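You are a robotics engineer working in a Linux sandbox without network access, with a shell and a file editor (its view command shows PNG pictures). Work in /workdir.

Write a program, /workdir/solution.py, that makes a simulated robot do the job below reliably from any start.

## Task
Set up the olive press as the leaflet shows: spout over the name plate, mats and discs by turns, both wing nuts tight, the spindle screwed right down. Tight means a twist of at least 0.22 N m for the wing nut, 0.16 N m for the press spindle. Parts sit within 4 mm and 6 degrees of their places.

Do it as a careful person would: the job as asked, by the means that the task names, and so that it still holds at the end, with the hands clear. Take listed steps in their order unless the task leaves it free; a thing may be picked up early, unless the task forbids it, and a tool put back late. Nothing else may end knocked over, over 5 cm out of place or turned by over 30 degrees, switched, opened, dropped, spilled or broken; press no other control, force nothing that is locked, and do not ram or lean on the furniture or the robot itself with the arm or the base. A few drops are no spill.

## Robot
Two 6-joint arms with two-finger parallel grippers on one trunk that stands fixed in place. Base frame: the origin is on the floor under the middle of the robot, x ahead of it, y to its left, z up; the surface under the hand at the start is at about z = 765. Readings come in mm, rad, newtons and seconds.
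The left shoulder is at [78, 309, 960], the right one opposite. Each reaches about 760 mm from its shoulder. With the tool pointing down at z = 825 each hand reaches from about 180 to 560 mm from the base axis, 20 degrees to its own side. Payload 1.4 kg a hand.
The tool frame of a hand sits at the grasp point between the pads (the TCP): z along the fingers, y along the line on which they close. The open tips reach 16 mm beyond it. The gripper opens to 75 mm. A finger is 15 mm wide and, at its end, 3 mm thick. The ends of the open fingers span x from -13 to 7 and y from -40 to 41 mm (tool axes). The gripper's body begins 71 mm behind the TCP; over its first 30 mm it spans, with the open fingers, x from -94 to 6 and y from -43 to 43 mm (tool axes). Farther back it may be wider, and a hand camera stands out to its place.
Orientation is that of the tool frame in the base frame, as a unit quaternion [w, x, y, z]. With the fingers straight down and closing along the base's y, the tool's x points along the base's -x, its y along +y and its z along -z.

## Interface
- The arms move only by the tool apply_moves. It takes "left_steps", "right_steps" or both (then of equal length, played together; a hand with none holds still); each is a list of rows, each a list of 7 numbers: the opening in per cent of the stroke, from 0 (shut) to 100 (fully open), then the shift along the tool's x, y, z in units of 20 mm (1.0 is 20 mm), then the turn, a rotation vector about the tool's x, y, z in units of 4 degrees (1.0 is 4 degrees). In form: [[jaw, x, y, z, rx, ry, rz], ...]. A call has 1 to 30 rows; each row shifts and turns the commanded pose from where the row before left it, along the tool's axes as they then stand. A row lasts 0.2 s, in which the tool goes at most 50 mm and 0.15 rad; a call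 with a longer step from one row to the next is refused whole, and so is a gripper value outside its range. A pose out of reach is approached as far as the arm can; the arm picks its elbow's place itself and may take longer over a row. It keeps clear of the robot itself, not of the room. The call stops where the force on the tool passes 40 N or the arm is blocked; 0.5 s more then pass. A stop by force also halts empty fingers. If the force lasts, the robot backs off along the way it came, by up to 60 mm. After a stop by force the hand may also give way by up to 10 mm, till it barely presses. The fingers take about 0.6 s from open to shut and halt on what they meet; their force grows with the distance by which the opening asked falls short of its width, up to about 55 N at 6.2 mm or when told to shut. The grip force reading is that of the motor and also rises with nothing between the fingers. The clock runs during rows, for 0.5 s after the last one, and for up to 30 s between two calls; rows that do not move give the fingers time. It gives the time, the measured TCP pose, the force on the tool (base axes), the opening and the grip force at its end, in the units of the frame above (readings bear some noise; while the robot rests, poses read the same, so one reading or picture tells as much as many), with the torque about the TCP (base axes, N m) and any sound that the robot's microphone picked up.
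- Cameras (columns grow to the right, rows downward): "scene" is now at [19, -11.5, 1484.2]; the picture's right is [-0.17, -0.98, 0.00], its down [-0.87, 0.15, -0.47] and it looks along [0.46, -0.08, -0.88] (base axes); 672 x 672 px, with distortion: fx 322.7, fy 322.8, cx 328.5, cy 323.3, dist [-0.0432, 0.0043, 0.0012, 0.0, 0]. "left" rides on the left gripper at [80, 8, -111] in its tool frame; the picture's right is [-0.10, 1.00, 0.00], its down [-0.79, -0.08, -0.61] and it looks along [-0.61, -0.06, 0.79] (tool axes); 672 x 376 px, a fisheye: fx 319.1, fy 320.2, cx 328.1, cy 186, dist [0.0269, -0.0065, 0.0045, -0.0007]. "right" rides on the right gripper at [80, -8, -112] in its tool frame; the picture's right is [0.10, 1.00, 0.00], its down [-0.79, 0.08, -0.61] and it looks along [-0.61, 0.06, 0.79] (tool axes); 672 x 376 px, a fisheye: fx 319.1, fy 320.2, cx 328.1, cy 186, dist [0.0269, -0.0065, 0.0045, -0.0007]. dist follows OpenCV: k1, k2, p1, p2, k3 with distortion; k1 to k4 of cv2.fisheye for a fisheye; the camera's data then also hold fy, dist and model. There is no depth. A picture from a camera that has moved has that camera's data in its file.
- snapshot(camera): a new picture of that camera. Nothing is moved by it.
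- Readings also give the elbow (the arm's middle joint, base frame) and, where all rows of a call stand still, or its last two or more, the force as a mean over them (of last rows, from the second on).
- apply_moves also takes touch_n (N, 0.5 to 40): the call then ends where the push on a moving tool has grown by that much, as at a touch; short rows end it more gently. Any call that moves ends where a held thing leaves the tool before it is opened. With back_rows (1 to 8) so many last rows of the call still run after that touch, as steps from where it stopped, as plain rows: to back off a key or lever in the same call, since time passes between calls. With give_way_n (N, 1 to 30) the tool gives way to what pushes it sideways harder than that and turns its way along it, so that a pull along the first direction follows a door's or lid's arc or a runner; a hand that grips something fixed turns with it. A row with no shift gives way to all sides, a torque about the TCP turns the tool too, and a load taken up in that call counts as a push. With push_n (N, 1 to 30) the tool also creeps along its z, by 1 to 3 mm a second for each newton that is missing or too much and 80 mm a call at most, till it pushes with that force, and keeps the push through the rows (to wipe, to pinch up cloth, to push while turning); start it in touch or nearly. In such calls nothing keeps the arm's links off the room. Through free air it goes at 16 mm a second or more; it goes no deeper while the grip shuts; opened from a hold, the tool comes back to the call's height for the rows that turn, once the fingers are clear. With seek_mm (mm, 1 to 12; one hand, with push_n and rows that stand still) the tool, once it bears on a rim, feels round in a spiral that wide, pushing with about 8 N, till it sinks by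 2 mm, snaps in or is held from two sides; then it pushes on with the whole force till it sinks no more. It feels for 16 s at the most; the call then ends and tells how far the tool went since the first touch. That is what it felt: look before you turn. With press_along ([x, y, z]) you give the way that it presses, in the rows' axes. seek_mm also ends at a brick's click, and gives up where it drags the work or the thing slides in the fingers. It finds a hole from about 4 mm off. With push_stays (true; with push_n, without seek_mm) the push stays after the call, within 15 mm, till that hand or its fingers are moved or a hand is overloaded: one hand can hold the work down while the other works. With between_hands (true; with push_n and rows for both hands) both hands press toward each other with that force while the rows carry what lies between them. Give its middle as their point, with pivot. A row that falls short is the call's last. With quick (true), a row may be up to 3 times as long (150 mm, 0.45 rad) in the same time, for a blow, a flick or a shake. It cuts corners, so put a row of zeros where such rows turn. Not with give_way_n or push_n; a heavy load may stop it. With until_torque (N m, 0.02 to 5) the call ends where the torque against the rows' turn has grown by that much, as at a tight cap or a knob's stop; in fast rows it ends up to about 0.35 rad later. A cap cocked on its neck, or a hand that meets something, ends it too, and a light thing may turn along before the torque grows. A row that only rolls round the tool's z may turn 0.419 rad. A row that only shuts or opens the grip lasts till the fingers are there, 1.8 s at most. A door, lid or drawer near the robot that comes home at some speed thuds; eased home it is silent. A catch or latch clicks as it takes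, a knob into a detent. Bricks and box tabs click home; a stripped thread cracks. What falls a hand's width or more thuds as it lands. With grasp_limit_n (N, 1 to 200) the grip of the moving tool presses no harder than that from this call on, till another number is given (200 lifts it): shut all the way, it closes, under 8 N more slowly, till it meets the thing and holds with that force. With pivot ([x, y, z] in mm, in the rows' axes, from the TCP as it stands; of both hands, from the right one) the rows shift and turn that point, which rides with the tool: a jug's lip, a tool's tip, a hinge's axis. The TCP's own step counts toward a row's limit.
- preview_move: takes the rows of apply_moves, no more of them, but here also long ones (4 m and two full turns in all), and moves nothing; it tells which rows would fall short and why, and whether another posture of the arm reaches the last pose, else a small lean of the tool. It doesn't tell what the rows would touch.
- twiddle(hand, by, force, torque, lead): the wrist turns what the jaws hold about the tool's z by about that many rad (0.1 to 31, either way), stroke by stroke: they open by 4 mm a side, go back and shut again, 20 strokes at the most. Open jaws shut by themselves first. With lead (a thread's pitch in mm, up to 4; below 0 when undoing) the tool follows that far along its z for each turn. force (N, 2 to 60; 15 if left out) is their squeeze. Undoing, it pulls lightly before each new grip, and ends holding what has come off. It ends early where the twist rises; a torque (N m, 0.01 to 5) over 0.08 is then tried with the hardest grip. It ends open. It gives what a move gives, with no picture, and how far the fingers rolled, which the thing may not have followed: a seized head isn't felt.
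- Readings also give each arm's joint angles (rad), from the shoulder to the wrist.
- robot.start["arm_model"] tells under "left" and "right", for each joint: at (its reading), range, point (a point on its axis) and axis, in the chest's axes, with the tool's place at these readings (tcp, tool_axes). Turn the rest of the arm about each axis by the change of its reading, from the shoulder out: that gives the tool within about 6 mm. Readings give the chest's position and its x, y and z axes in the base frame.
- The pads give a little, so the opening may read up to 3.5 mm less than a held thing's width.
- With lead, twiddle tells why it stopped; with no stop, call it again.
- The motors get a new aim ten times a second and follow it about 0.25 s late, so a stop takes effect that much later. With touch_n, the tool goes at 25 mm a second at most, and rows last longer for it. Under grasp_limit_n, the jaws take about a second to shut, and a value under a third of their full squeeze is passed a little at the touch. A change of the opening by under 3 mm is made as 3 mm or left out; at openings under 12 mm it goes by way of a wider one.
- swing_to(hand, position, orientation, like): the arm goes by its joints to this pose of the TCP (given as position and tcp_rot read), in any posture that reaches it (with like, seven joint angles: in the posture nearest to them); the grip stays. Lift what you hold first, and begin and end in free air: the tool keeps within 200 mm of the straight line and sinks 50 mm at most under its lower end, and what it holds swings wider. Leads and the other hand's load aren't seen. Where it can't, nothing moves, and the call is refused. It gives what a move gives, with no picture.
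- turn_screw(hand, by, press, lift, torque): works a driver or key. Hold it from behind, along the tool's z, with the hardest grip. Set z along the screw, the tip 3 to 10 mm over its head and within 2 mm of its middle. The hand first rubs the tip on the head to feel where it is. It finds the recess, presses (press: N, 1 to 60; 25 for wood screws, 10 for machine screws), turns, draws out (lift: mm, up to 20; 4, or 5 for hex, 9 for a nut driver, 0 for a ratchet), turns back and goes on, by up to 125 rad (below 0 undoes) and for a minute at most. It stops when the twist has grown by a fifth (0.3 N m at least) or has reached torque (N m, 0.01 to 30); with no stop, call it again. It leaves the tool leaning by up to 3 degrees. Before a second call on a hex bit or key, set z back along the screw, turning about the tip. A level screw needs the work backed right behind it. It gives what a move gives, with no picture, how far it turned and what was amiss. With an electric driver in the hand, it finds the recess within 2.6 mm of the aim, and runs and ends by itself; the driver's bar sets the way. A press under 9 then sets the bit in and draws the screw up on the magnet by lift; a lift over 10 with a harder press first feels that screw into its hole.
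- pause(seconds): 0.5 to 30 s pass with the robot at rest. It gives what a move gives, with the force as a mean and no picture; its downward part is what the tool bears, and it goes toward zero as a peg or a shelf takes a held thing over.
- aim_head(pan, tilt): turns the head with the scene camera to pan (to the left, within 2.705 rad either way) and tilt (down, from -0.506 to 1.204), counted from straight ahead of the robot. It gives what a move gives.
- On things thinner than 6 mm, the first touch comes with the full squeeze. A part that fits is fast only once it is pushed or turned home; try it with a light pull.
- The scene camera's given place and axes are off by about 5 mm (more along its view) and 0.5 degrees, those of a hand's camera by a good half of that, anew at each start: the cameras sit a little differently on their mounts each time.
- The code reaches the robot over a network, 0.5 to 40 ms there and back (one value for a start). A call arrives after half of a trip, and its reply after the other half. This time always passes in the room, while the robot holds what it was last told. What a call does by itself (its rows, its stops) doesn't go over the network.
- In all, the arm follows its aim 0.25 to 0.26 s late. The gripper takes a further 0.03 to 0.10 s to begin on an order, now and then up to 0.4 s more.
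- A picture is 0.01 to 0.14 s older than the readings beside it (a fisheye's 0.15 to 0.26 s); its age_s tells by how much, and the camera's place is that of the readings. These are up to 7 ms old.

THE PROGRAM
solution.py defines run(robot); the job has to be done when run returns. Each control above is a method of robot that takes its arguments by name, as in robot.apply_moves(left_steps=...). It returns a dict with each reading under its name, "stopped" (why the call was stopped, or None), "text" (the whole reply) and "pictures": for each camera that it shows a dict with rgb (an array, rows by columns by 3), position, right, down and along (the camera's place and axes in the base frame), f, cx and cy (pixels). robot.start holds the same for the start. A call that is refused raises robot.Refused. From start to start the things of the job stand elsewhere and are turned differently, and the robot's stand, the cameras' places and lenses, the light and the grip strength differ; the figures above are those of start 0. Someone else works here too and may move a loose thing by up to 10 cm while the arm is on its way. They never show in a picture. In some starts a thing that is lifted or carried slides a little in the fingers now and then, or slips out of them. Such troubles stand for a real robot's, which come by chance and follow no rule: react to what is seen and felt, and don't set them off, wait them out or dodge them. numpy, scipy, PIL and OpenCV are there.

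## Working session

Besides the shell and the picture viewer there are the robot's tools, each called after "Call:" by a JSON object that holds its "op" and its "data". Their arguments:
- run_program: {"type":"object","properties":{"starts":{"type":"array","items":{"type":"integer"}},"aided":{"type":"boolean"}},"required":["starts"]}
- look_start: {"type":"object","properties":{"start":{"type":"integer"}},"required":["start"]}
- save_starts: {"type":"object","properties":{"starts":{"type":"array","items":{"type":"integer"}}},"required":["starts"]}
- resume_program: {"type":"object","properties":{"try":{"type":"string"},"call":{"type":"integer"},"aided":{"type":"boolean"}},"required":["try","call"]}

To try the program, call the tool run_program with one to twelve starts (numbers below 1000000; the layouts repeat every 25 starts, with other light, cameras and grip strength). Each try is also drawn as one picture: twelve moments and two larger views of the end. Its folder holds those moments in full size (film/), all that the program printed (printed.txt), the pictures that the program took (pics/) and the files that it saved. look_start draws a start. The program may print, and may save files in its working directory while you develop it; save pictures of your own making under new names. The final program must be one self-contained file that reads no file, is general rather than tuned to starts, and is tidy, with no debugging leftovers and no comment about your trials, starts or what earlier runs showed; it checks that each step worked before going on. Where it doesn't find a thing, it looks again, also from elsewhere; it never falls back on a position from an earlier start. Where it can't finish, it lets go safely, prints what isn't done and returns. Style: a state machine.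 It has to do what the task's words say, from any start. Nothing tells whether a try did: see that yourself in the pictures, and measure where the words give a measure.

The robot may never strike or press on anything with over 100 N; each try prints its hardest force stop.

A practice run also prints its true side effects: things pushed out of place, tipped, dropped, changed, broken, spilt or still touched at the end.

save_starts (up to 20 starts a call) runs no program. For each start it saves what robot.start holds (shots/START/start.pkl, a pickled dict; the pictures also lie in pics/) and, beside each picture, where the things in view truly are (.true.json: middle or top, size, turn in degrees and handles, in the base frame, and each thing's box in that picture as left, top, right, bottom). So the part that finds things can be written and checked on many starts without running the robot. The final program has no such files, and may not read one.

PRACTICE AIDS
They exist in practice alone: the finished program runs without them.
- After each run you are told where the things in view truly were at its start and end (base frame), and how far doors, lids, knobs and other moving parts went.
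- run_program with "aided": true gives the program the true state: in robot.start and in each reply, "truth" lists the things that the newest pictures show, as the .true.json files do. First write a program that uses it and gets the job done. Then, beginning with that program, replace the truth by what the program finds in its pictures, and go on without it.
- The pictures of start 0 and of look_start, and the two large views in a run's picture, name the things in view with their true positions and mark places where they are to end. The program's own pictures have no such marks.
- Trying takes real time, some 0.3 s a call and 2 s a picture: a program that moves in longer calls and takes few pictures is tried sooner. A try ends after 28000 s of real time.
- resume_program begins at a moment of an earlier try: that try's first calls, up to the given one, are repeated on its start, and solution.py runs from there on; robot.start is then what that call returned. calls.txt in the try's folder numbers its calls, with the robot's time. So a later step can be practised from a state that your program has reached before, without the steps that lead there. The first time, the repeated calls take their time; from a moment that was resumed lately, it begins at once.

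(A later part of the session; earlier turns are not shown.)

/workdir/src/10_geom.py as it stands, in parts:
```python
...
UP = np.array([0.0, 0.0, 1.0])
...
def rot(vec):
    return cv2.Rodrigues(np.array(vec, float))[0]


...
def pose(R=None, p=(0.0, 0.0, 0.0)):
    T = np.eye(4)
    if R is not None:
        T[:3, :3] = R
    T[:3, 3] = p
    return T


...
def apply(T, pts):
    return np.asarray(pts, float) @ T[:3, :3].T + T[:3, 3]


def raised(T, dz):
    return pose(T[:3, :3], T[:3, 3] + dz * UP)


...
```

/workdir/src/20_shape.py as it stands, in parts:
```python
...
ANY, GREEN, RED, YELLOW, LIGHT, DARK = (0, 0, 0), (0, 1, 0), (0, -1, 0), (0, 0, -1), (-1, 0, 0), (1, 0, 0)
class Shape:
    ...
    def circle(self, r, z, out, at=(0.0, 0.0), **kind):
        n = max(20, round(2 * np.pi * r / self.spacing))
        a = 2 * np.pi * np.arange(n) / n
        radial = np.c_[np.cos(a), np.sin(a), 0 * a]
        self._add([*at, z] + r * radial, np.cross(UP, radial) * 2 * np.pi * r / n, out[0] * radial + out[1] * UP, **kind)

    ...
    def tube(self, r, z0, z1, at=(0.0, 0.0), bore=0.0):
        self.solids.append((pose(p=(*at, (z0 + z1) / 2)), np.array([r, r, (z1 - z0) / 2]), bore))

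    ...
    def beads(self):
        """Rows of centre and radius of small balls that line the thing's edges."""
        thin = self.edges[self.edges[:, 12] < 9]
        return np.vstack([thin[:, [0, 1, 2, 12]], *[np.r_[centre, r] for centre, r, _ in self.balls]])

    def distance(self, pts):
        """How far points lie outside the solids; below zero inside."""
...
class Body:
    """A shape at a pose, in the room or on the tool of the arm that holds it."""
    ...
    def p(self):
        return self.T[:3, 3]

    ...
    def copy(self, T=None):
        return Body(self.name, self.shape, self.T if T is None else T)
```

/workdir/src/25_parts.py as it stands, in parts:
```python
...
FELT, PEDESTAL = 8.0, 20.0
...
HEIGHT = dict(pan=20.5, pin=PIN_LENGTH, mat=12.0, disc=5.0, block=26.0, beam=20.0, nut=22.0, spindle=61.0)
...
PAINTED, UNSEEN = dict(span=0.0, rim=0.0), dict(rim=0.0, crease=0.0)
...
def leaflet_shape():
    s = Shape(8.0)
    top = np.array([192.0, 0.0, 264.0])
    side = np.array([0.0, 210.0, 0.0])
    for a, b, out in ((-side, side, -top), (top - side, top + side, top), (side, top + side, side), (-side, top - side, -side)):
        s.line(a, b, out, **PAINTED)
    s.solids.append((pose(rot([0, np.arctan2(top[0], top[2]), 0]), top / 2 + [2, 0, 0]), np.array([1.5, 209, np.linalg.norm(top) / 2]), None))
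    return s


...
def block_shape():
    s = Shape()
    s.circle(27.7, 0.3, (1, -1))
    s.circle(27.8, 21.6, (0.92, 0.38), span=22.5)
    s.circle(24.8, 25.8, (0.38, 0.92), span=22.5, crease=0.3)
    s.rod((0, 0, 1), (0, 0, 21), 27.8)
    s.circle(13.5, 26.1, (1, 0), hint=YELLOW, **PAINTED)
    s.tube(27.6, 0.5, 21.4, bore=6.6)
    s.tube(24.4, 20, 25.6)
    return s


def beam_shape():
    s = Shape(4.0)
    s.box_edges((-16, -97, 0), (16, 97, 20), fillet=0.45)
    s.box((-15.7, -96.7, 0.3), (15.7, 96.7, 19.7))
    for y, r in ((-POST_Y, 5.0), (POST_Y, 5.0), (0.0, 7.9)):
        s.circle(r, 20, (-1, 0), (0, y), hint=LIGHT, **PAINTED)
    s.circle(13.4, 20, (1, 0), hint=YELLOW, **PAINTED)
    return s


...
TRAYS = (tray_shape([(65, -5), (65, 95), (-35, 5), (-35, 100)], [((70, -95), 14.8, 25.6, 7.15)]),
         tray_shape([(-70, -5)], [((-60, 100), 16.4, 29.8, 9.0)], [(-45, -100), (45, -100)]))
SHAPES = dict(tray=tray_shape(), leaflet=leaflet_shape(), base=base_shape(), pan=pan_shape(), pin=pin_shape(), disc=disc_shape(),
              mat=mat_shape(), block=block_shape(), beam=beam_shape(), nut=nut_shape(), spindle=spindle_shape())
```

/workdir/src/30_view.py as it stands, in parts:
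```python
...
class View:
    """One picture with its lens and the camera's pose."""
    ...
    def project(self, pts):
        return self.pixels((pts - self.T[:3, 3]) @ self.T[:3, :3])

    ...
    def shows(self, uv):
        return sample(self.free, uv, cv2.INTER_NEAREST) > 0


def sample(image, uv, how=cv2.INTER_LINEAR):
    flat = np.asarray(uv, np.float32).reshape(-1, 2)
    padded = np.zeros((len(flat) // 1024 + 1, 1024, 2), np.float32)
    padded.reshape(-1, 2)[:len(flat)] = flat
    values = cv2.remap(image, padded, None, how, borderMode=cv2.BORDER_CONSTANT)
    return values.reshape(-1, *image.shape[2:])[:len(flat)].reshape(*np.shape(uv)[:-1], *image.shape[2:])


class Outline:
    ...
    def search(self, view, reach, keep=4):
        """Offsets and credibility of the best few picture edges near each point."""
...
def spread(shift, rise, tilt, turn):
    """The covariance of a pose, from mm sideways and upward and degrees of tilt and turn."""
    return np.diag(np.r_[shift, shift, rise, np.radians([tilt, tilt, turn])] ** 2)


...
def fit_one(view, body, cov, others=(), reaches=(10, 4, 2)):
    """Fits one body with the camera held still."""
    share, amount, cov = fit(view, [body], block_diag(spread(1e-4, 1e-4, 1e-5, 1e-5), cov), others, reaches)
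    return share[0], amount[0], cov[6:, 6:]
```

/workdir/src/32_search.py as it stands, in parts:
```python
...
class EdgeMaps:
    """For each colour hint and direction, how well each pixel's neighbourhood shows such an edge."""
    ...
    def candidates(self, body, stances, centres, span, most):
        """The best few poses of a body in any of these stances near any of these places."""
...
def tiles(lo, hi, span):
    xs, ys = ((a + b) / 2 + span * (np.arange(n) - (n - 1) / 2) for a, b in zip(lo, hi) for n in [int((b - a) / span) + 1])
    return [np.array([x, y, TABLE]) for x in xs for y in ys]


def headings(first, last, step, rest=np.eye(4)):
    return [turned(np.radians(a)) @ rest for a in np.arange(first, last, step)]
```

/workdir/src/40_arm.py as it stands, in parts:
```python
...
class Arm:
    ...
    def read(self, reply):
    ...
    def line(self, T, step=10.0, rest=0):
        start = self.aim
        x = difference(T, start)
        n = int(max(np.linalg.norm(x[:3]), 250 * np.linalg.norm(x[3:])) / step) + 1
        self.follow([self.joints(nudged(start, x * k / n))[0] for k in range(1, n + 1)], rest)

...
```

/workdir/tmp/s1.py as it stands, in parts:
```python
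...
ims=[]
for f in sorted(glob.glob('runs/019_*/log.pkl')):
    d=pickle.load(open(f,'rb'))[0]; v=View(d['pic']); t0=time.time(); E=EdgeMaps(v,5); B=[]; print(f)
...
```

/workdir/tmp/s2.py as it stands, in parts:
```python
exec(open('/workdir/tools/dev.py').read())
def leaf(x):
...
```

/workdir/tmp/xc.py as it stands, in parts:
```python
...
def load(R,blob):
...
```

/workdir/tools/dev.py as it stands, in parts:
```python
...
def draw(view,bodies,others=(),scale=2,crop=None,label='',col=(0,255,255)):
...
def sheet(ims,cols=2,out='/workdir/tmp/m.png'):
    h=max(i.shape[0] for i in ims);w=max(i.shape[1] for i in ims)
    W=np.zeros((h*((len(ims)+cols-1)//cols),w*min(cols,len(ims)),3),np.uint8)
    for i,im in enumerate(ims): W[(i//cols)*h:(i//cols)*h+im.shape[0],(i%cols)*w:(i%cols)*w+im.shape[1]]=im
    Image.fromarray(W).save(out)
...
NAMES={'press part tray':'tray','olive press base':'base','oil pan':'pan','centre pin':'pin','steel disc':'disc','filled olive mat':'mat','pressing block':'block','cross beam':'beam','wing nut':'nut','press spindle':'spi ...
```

```bash
cd /workdir && python3 - <<'E'
s=open('/workdir/src/25_parts.py').read()
s=s.replace("[192.0, 0.0, 264.0]","[151.0, 0.0, 265.0]").replace("s.line(a, b, out, **PAINTED)","s.line(a, b, out, hint=GREEN, **PAINTED)")
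s=s.replace('''        s.circle(r, 20, (-1, 0), (0, y), hint=LIGHT, **PAINTED)
''','''        for z in (0, 20):
            s.circle(r, z, (-1, 0), (0, y), hint=LIGHT, **PAINTED)
''')
s=s.replace('''    s.tube(27.6, 0.5, 21.4, bore=6.6)''','''    s.circle(6.5, 0, (-1, 0), hint=LIGHT, **PAINTED)
    s.tube(27.6, 0.5, 21.4, bore=6.6)''')
s+='''

def resting(about_x, about_y, middle, height):
    """The pose of a part that lies turned over so, with this point of its axis at that height over the felt."""
    R = rot(np.radians([about_x, about_y, 0]))
    return pose(R, (FELT + height) * UP - middle * R[:, 2])


UPRIGHT = resting(0, 0, 0, 0)
# The ways a part can lie, the usual ones first: its pose, the turn after which it looks the same, and the step of a search.
RESTS = dict(pan=[(UPRIGHT, 360, 12)],
             pin=[(UPRIGHT, 1, 1), (resting(0, 90, 36, 6), 180, 10)],
             disc=[(raised(UPRIGHT, 6), 1, 1)],
             mat=[(raised(UPRIGHT, 6), 1, 1)],
             block=[(UPRIGHT, 1, 1), (resting(0, 180, 13, 13), 1, 1), (resting(0, 90, 13, 28), 360, 15)],
             beam=[(UPRIGHT, 180, 5), (resting(0, 90, 10, 16), 360, 5), (resting(0, 180, 10, 10), 180, 5)],
             nut=[(UPRIGHT, 180, 15), (resting(100, 0, 6, 9.5), 360, 15)],
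             spindle=[(UPRIGHT, 180, 10), (resting(91, 0, 50, 12.3), 360, 10)])
'''
open('/workdir/src/25_parts.py','w').write(s)
E
cat > tmp/s3.py <<'E'
exec(open('/workdir/tools/dev.py').read())
def lview(d):
    v=View(d['pic']); v.T=d['T']; v.free=np.unpackbits(d['free']).reshape(v.free.shape); return v
def confirm(body,views,others):
    cov=spread(6,7,9,8)
    for i,v in enumerate(views):
        c=body.copy(); s,a,after=fit_one(v,c,cov+spread(.5,.5,.3,.3),others,(8,5,3,2))
        if s>.25 and a>8: body.T,cov=c.T,after
        elif i==0: return 0,[]
    S=np.array([fit_one(v,body.copy(),spread(.7,.7,1,1),others,(2,))[:2] for v in views])
    return S[:,0]@S[:,1]/(S[:,1].sum()+5),S
for f in sorted(glob.glob('runs/019_*/log.pkl'))[int(sys.argv[1])::2]:
    L=pickle.load(open(f,'rb')); V=[lview(d) for d in L[1:]]; t0=time.time(); print(f)
    O=[Body(n,TRAYS[int(T[1,3]<-60)] if n=='tray' else SHAPES[n],T) for n,T in L[6]['bodies']]
    lo=np.min([b.p for b in O],0)[:2]-(215,260); hi=np.max([b.p for b in O],0)[:2]+(170,260); R={k:[] for k in RESTS}
    for v in V:
        E=EdgeMaps(v,5); cs=[c for c in tiles(lo,hi,130) if np.linalg.norm(c-v.T[:3,3])<440 and v.shows(v.project(np.array(tiles(c[:2]-65,c[:2]+65,30)))).mean()>.3]
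        for k in RESTS:
            b=Body(k,SHAPES[k],np.eye(4))
            for r,(rest,per,step) in enumerate(RESTS[k]):
                for T in E.candidates(b,headings(0,per,step,rest),cs,130,6):
                    c=b.copy(T); near=sorted([w for w in V if w is not v and np.linalg.norm(c.p-w.T[:3,3])<520],key=lambda w:np.linalg.norm(c.p-w.T[:3,3]))
                    s,S=confirm(c,[v]+near,O); R[k].append((s,r,c.T,S))
    pickle.dump(R,open(f.replace('log','det'),'wb')); print('  time',time.time()-t0,len(cs))
E
cat > tmp/s4.py <<'E'
exec(open('/workdir/tools/dev.py').read())
for f in sorted(glob.glob('runs/019_*/det.pkl')):
    R=pickle.load(open(f,'rb')); tr=pickle.load(open(f.replace('det','log'),'rb'))[0]['truth']; print(f[9:16],end=' ')
    for k in R:
        C=[(s,r,apply(T,[-15*(k=='pan'),0,HEIGHT[k]/2]),T) for s,r,T,S in R[k]]; ts=[t for t in tr if NAMES.get(t['name'])==k]; print('|',k,end=' ')
        for t in ts:
            c=max([c for c in C if np.linalg.norm(c[2]-t['centre'])<14],key=lambda c:c[0],default=None)
            print('%d%s(%.0f)'%(c[0]*100,'r%d'%c[1] if c[1] else '',np.linalg.norm(c[2]-t['centre'])) if c else 'MISS',end=' ')
        print('f%d/%d'%tuple(100*max([c[0] for c in C if all(np.linalg.norm(c[2]-t['centre'])>d for t in tt)],default=0) for tt,d in((ts,14),([t for t in tr if NAMES.get(t['name']) in R],50))),end=' ')
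    print()
E
export OMP_NUM_THREADS=1 OPENBLAS_NUM_THREADS=1; (timeout 570 python3 tmp/s3.py 0 > tmp/s3a.out 2>&1 &  timeout 570 python3 tmp/s3.py 1 > tmp/s3b.out 2>&1; wait); tail -4 tmp/s3a.out; python3 tmp/s4.py
```

```text
runs/019_start41/log.pkl
  time 49.044405460357666 9
runs/019_start45/log.pkl
  time 44.097886085510254 9
start25 | pan 71(1) f72/38 | pin 44(0) f67/67 | disc 53(1) 62(1) f55/39 | mat 49(1) 51(0) 58(2) f23/23 | block 59(1) f46/43 | beam 76(1) f58/58 | nut 54(1) 52(1) f42/23 | spindle 61r1(3) f52/40 
start26 | pan 75(1) f73/36 | pin 51(1) f67/67 | disc 61(1) 66(2) f65/43 | mat 50(0) 49(1) 61(1) f27/27 | block 62(1) f50/42 | beam 78r2(1) f56/56 | nut 58(1) 56(1) f22/22 | spindle 65(2) f40/40 
start28 | pan 69(2) f69/42 | pin 39(1) f67/67 | disc 57(2) 59(1) f68/44 | mat 57(1) 56(1) 55(2) f30/29 | block 59(1) f51/41 | beam 55r1(10) f54/48 | nut 54(0) 52(1) f27/22 | spindle 62(2) f39/39 
start29 | pan 75(1) f76/40 | pin 52(2) f70/70 | disc 56(1) 60(2) f63/42 | mat 51(1) 54(0) 60(1) f27/27 | block 59(1) f51/43 | beam 76(1) f66/66 | nut 59(0) 48(2) f44/23 | spindle 58r1(3) f50/40 
start30 | pan 76(1) f72/33 | pin 47(1) f66/66 | disc 59(1) 66(1) f59/43 | mat 57(1) 57(0) 50(2) f24/22 | block 58(1) f50/46 | beam 66r2(2) f66/66 | nut 49(2) 50(1) f22/22 | spindle 61(2) f35/35 
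start36 | pan 71(1) f68/39 | pin 44(1) f64/64 | disc 64(1) 64(1) f58/43 | mat 51(1) 54(1) 54(2) f27/27 | block 60(1) f53/53 | beam 71(1) f58/58 | nut 47(1) 43(5) f26/26 | spindle 61(2) f38/38 
start37 | pan 78(1) f75/38 | pin 43(2) f69/69 | disc 60(2) 66(1) f63/42 | mat 58(1) 59(1) 58(1) f28/25 | block 61(1) f50/46 | beam 63r2(3) f55/55 | nut 48(1) 53(1) f21/21 | spindle 64(2) f40/40 
start38 | pan 82(1) f79/37 | pin 56(1) f69/69 | disc 58(2) 64(1) f71/43 | mat 58(0) 56(0) 62(1) f32/29 | block 59(1) f50/50 | beam 70r2(1) f56/56 | nut 59(0) 57(1) f32/22 | spindle 56(1) f41/41 
start41 | pan 82(1) f81/42 | pin 55(0) f67/67 | disc 61(1) 63(2) f66/37 | mat 58(1) 56(1) 64(1) f28/28 | block 62(1) f51/44 | beam 70r2(1) f67/67 | nut 51(1) 60(1) f28/28 | spindle 65(2) f38/38 
start44 | pan 79(1) f76/42 | pin 40(1) f66/66 | disc 63(1) 61(1) f60/44 | mat 59(1) 61(1) 56(1) f27/27 | block 57(2) f51/49 | beam 65(1) f60/60 | nut 50(1) 53(1) f25/25 | spindle 63(1) f39/39 
start45 | pan MISS f72/41 | pin 58(1) f67/67 | disc 66(1) 68(1) f56/35 | mat 58(0) 53(0) 62(1) f30/30 | block 63(0) f57/57 | beam 74r2(1) f54/53 | nut MISS 57(1) f41/41 | spindle 62r1(1) f50/43 
start46 | pan 76(2) f73/34 | pin 50(1) f68/68 | disc 65(1) 67(1) f61/44 | mat 54(0) 53(1) 62(1) f28/28 | block 61(1) f59/59 | beam 73r2(0) f60/60 | nut 58(1) 56(1) f40/23 | spindle 64r1(1) f56/40 
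```

```bash
cd /workdir && cat > tmp/s5.py <<'E'
exec(open('/workdir/tools/dev.py').read())
def lview(d):
    v=View(d['pic']); v.T=d['T']; v.free=np.unpackbits(d['free']).reshape(v.free.shape); return v
def core(s,n=80):
    lo,hi=s.beads[:,:3].min(0)-6,s.beads[:,:3].max(0)+6; p=np.random.default_rng(0).uniform(lo,hi,(4000,3)); return p[s.distance(p)<-1][:n]
CO={k:core(s) for k,s in SHAPES.items()}
def chroma(v,P):
    uv=v.project(P); c=np.log(sample(v.rgb,uv[v.shows(uv)])+12); return np.c_[c[:,0]-c[:,1],c[:,1]-c[:,2]]
D={}; ims=[]
for f in sorted(glob.glob('runs/019_*/det.pkl')):
    R=pickle.load(open(f,'rb')); L=pickle.load(open(f.replace('det','log'),'rb')); tr=L[0]['truth']; B=[]
    for k in R:
        for t in tr:
            if NAMES.get(t['name'])==k:
                c=max([(s,T) for s,r,T,S in R[k] if np.linalg.norm(apply(T,[-15*(k=='pan'),0,HEIGHT[k]/2])-t['centre'])<34],key=lambda c:c[0],default=None)
                if c: B.append(Body(k,SHAPES[k],c[1]))
    for i,d in enumerate(L[1:]):
        v=lview(d); T=min([T for n,T in d['bodies'] if n=='tray'],key=lambda T:np.linalg.norm(T[:3,3]-v.T[:3,3])); w=np.median(chroma(v,apply(T,CO['tray'])),0); D.setdefault('felt_raw',[]).append(w[None])
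        D.setdefault('table',[]).append(chroma(v,np.array([[x,y,765] for x in(330,380,420) for y in(-80,-40,-520)],float))-w)
        for b in B:
            if np.linalg.norm(b.p-v.T[:3,3])<450:
                c=chroma(v,apply(b.T,CO[b.name]))-w; D.setdefault(b.name,[]).append(c)
        if (f[14:16],i) in(('45',1),('45',3),('28',0),('36',1)): ims.append(draw(v,B,scale=1.5)[130:,150:900])
for k,c in D.items():
    m=np.array([np.median(x,0) for x in c if len(x)>(20 if k in RESTS else 0)]); c=np.vstack(c); print('%9s'%k,'px r',np.percentile(c[:,0],[10,50,90]),'y',np.percentile(c[:,1],[10,50,90]),' med r',np.percentile(m[:,0],[2,50,98]),'y',np.percentile(m[:,1],[2,50,98]))
sheet(ims,2)
E
python3 tmp/s5.py
```

```text
 felt_raw px r [0.05 0.12 0.15] y [0.04 0.11 0.21]  med r [-0.    0.12  0.18] y [0.01 0.11 0.29]
    table px r [-0.03  0.3   0.36] y [-0.19  0.13  0.25]  med r [-0.08  0.3   0.36] y [-0.25  0.12  0.26]
      mat px r [0.09 0.14 0.33] y [0.17 0.25 0.31]  med r [0.1  0.14 0.18] y [0.17 0.25 0.29]
     beam px r [0.16 0.21 0.26] y [0.17 0.25 0.32]  med r [0.16 0.21 0.25] y [0.18 0.26 0.3 ]
      nut px r [0.15 0.27 0.34] y [0.5  0.7  0.86]  med r [0.12 0.27 0.32] y [0.59 0.7  0.8 ]
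    block px r [0.11 0.24 0.31] y [0.09 0.28 0.75]  med r [0.18 0.24 0.31] y [0.18 0.28 0.35]
  spindle px r [-0.11 -0.02  0.61] y [-0.18 -0.07  0.03]  med r [-0.07 -0.02  0.03] y [-0.16 -0.06 -0.02]
      pan px r [-0.11 -0.01  0.03] y [-0.1  -0.01  0.09]  med r [-0.15 -0.01  0.03] y [-0.12 -0.04  0.12]
      pin px r [-0.05  0.06  0.23] y [-0.1   0.01  0.22]  med r [-0.01  0.02  0.19] y [-0.04 -0.01  0.17]
     disc px r [-0.04 -0.01  0.01] y [-0.12 -0.07 -0.01]  med r [-0.05 -0.01  0.01] y [-0.12 -0.07 -0.01]
```

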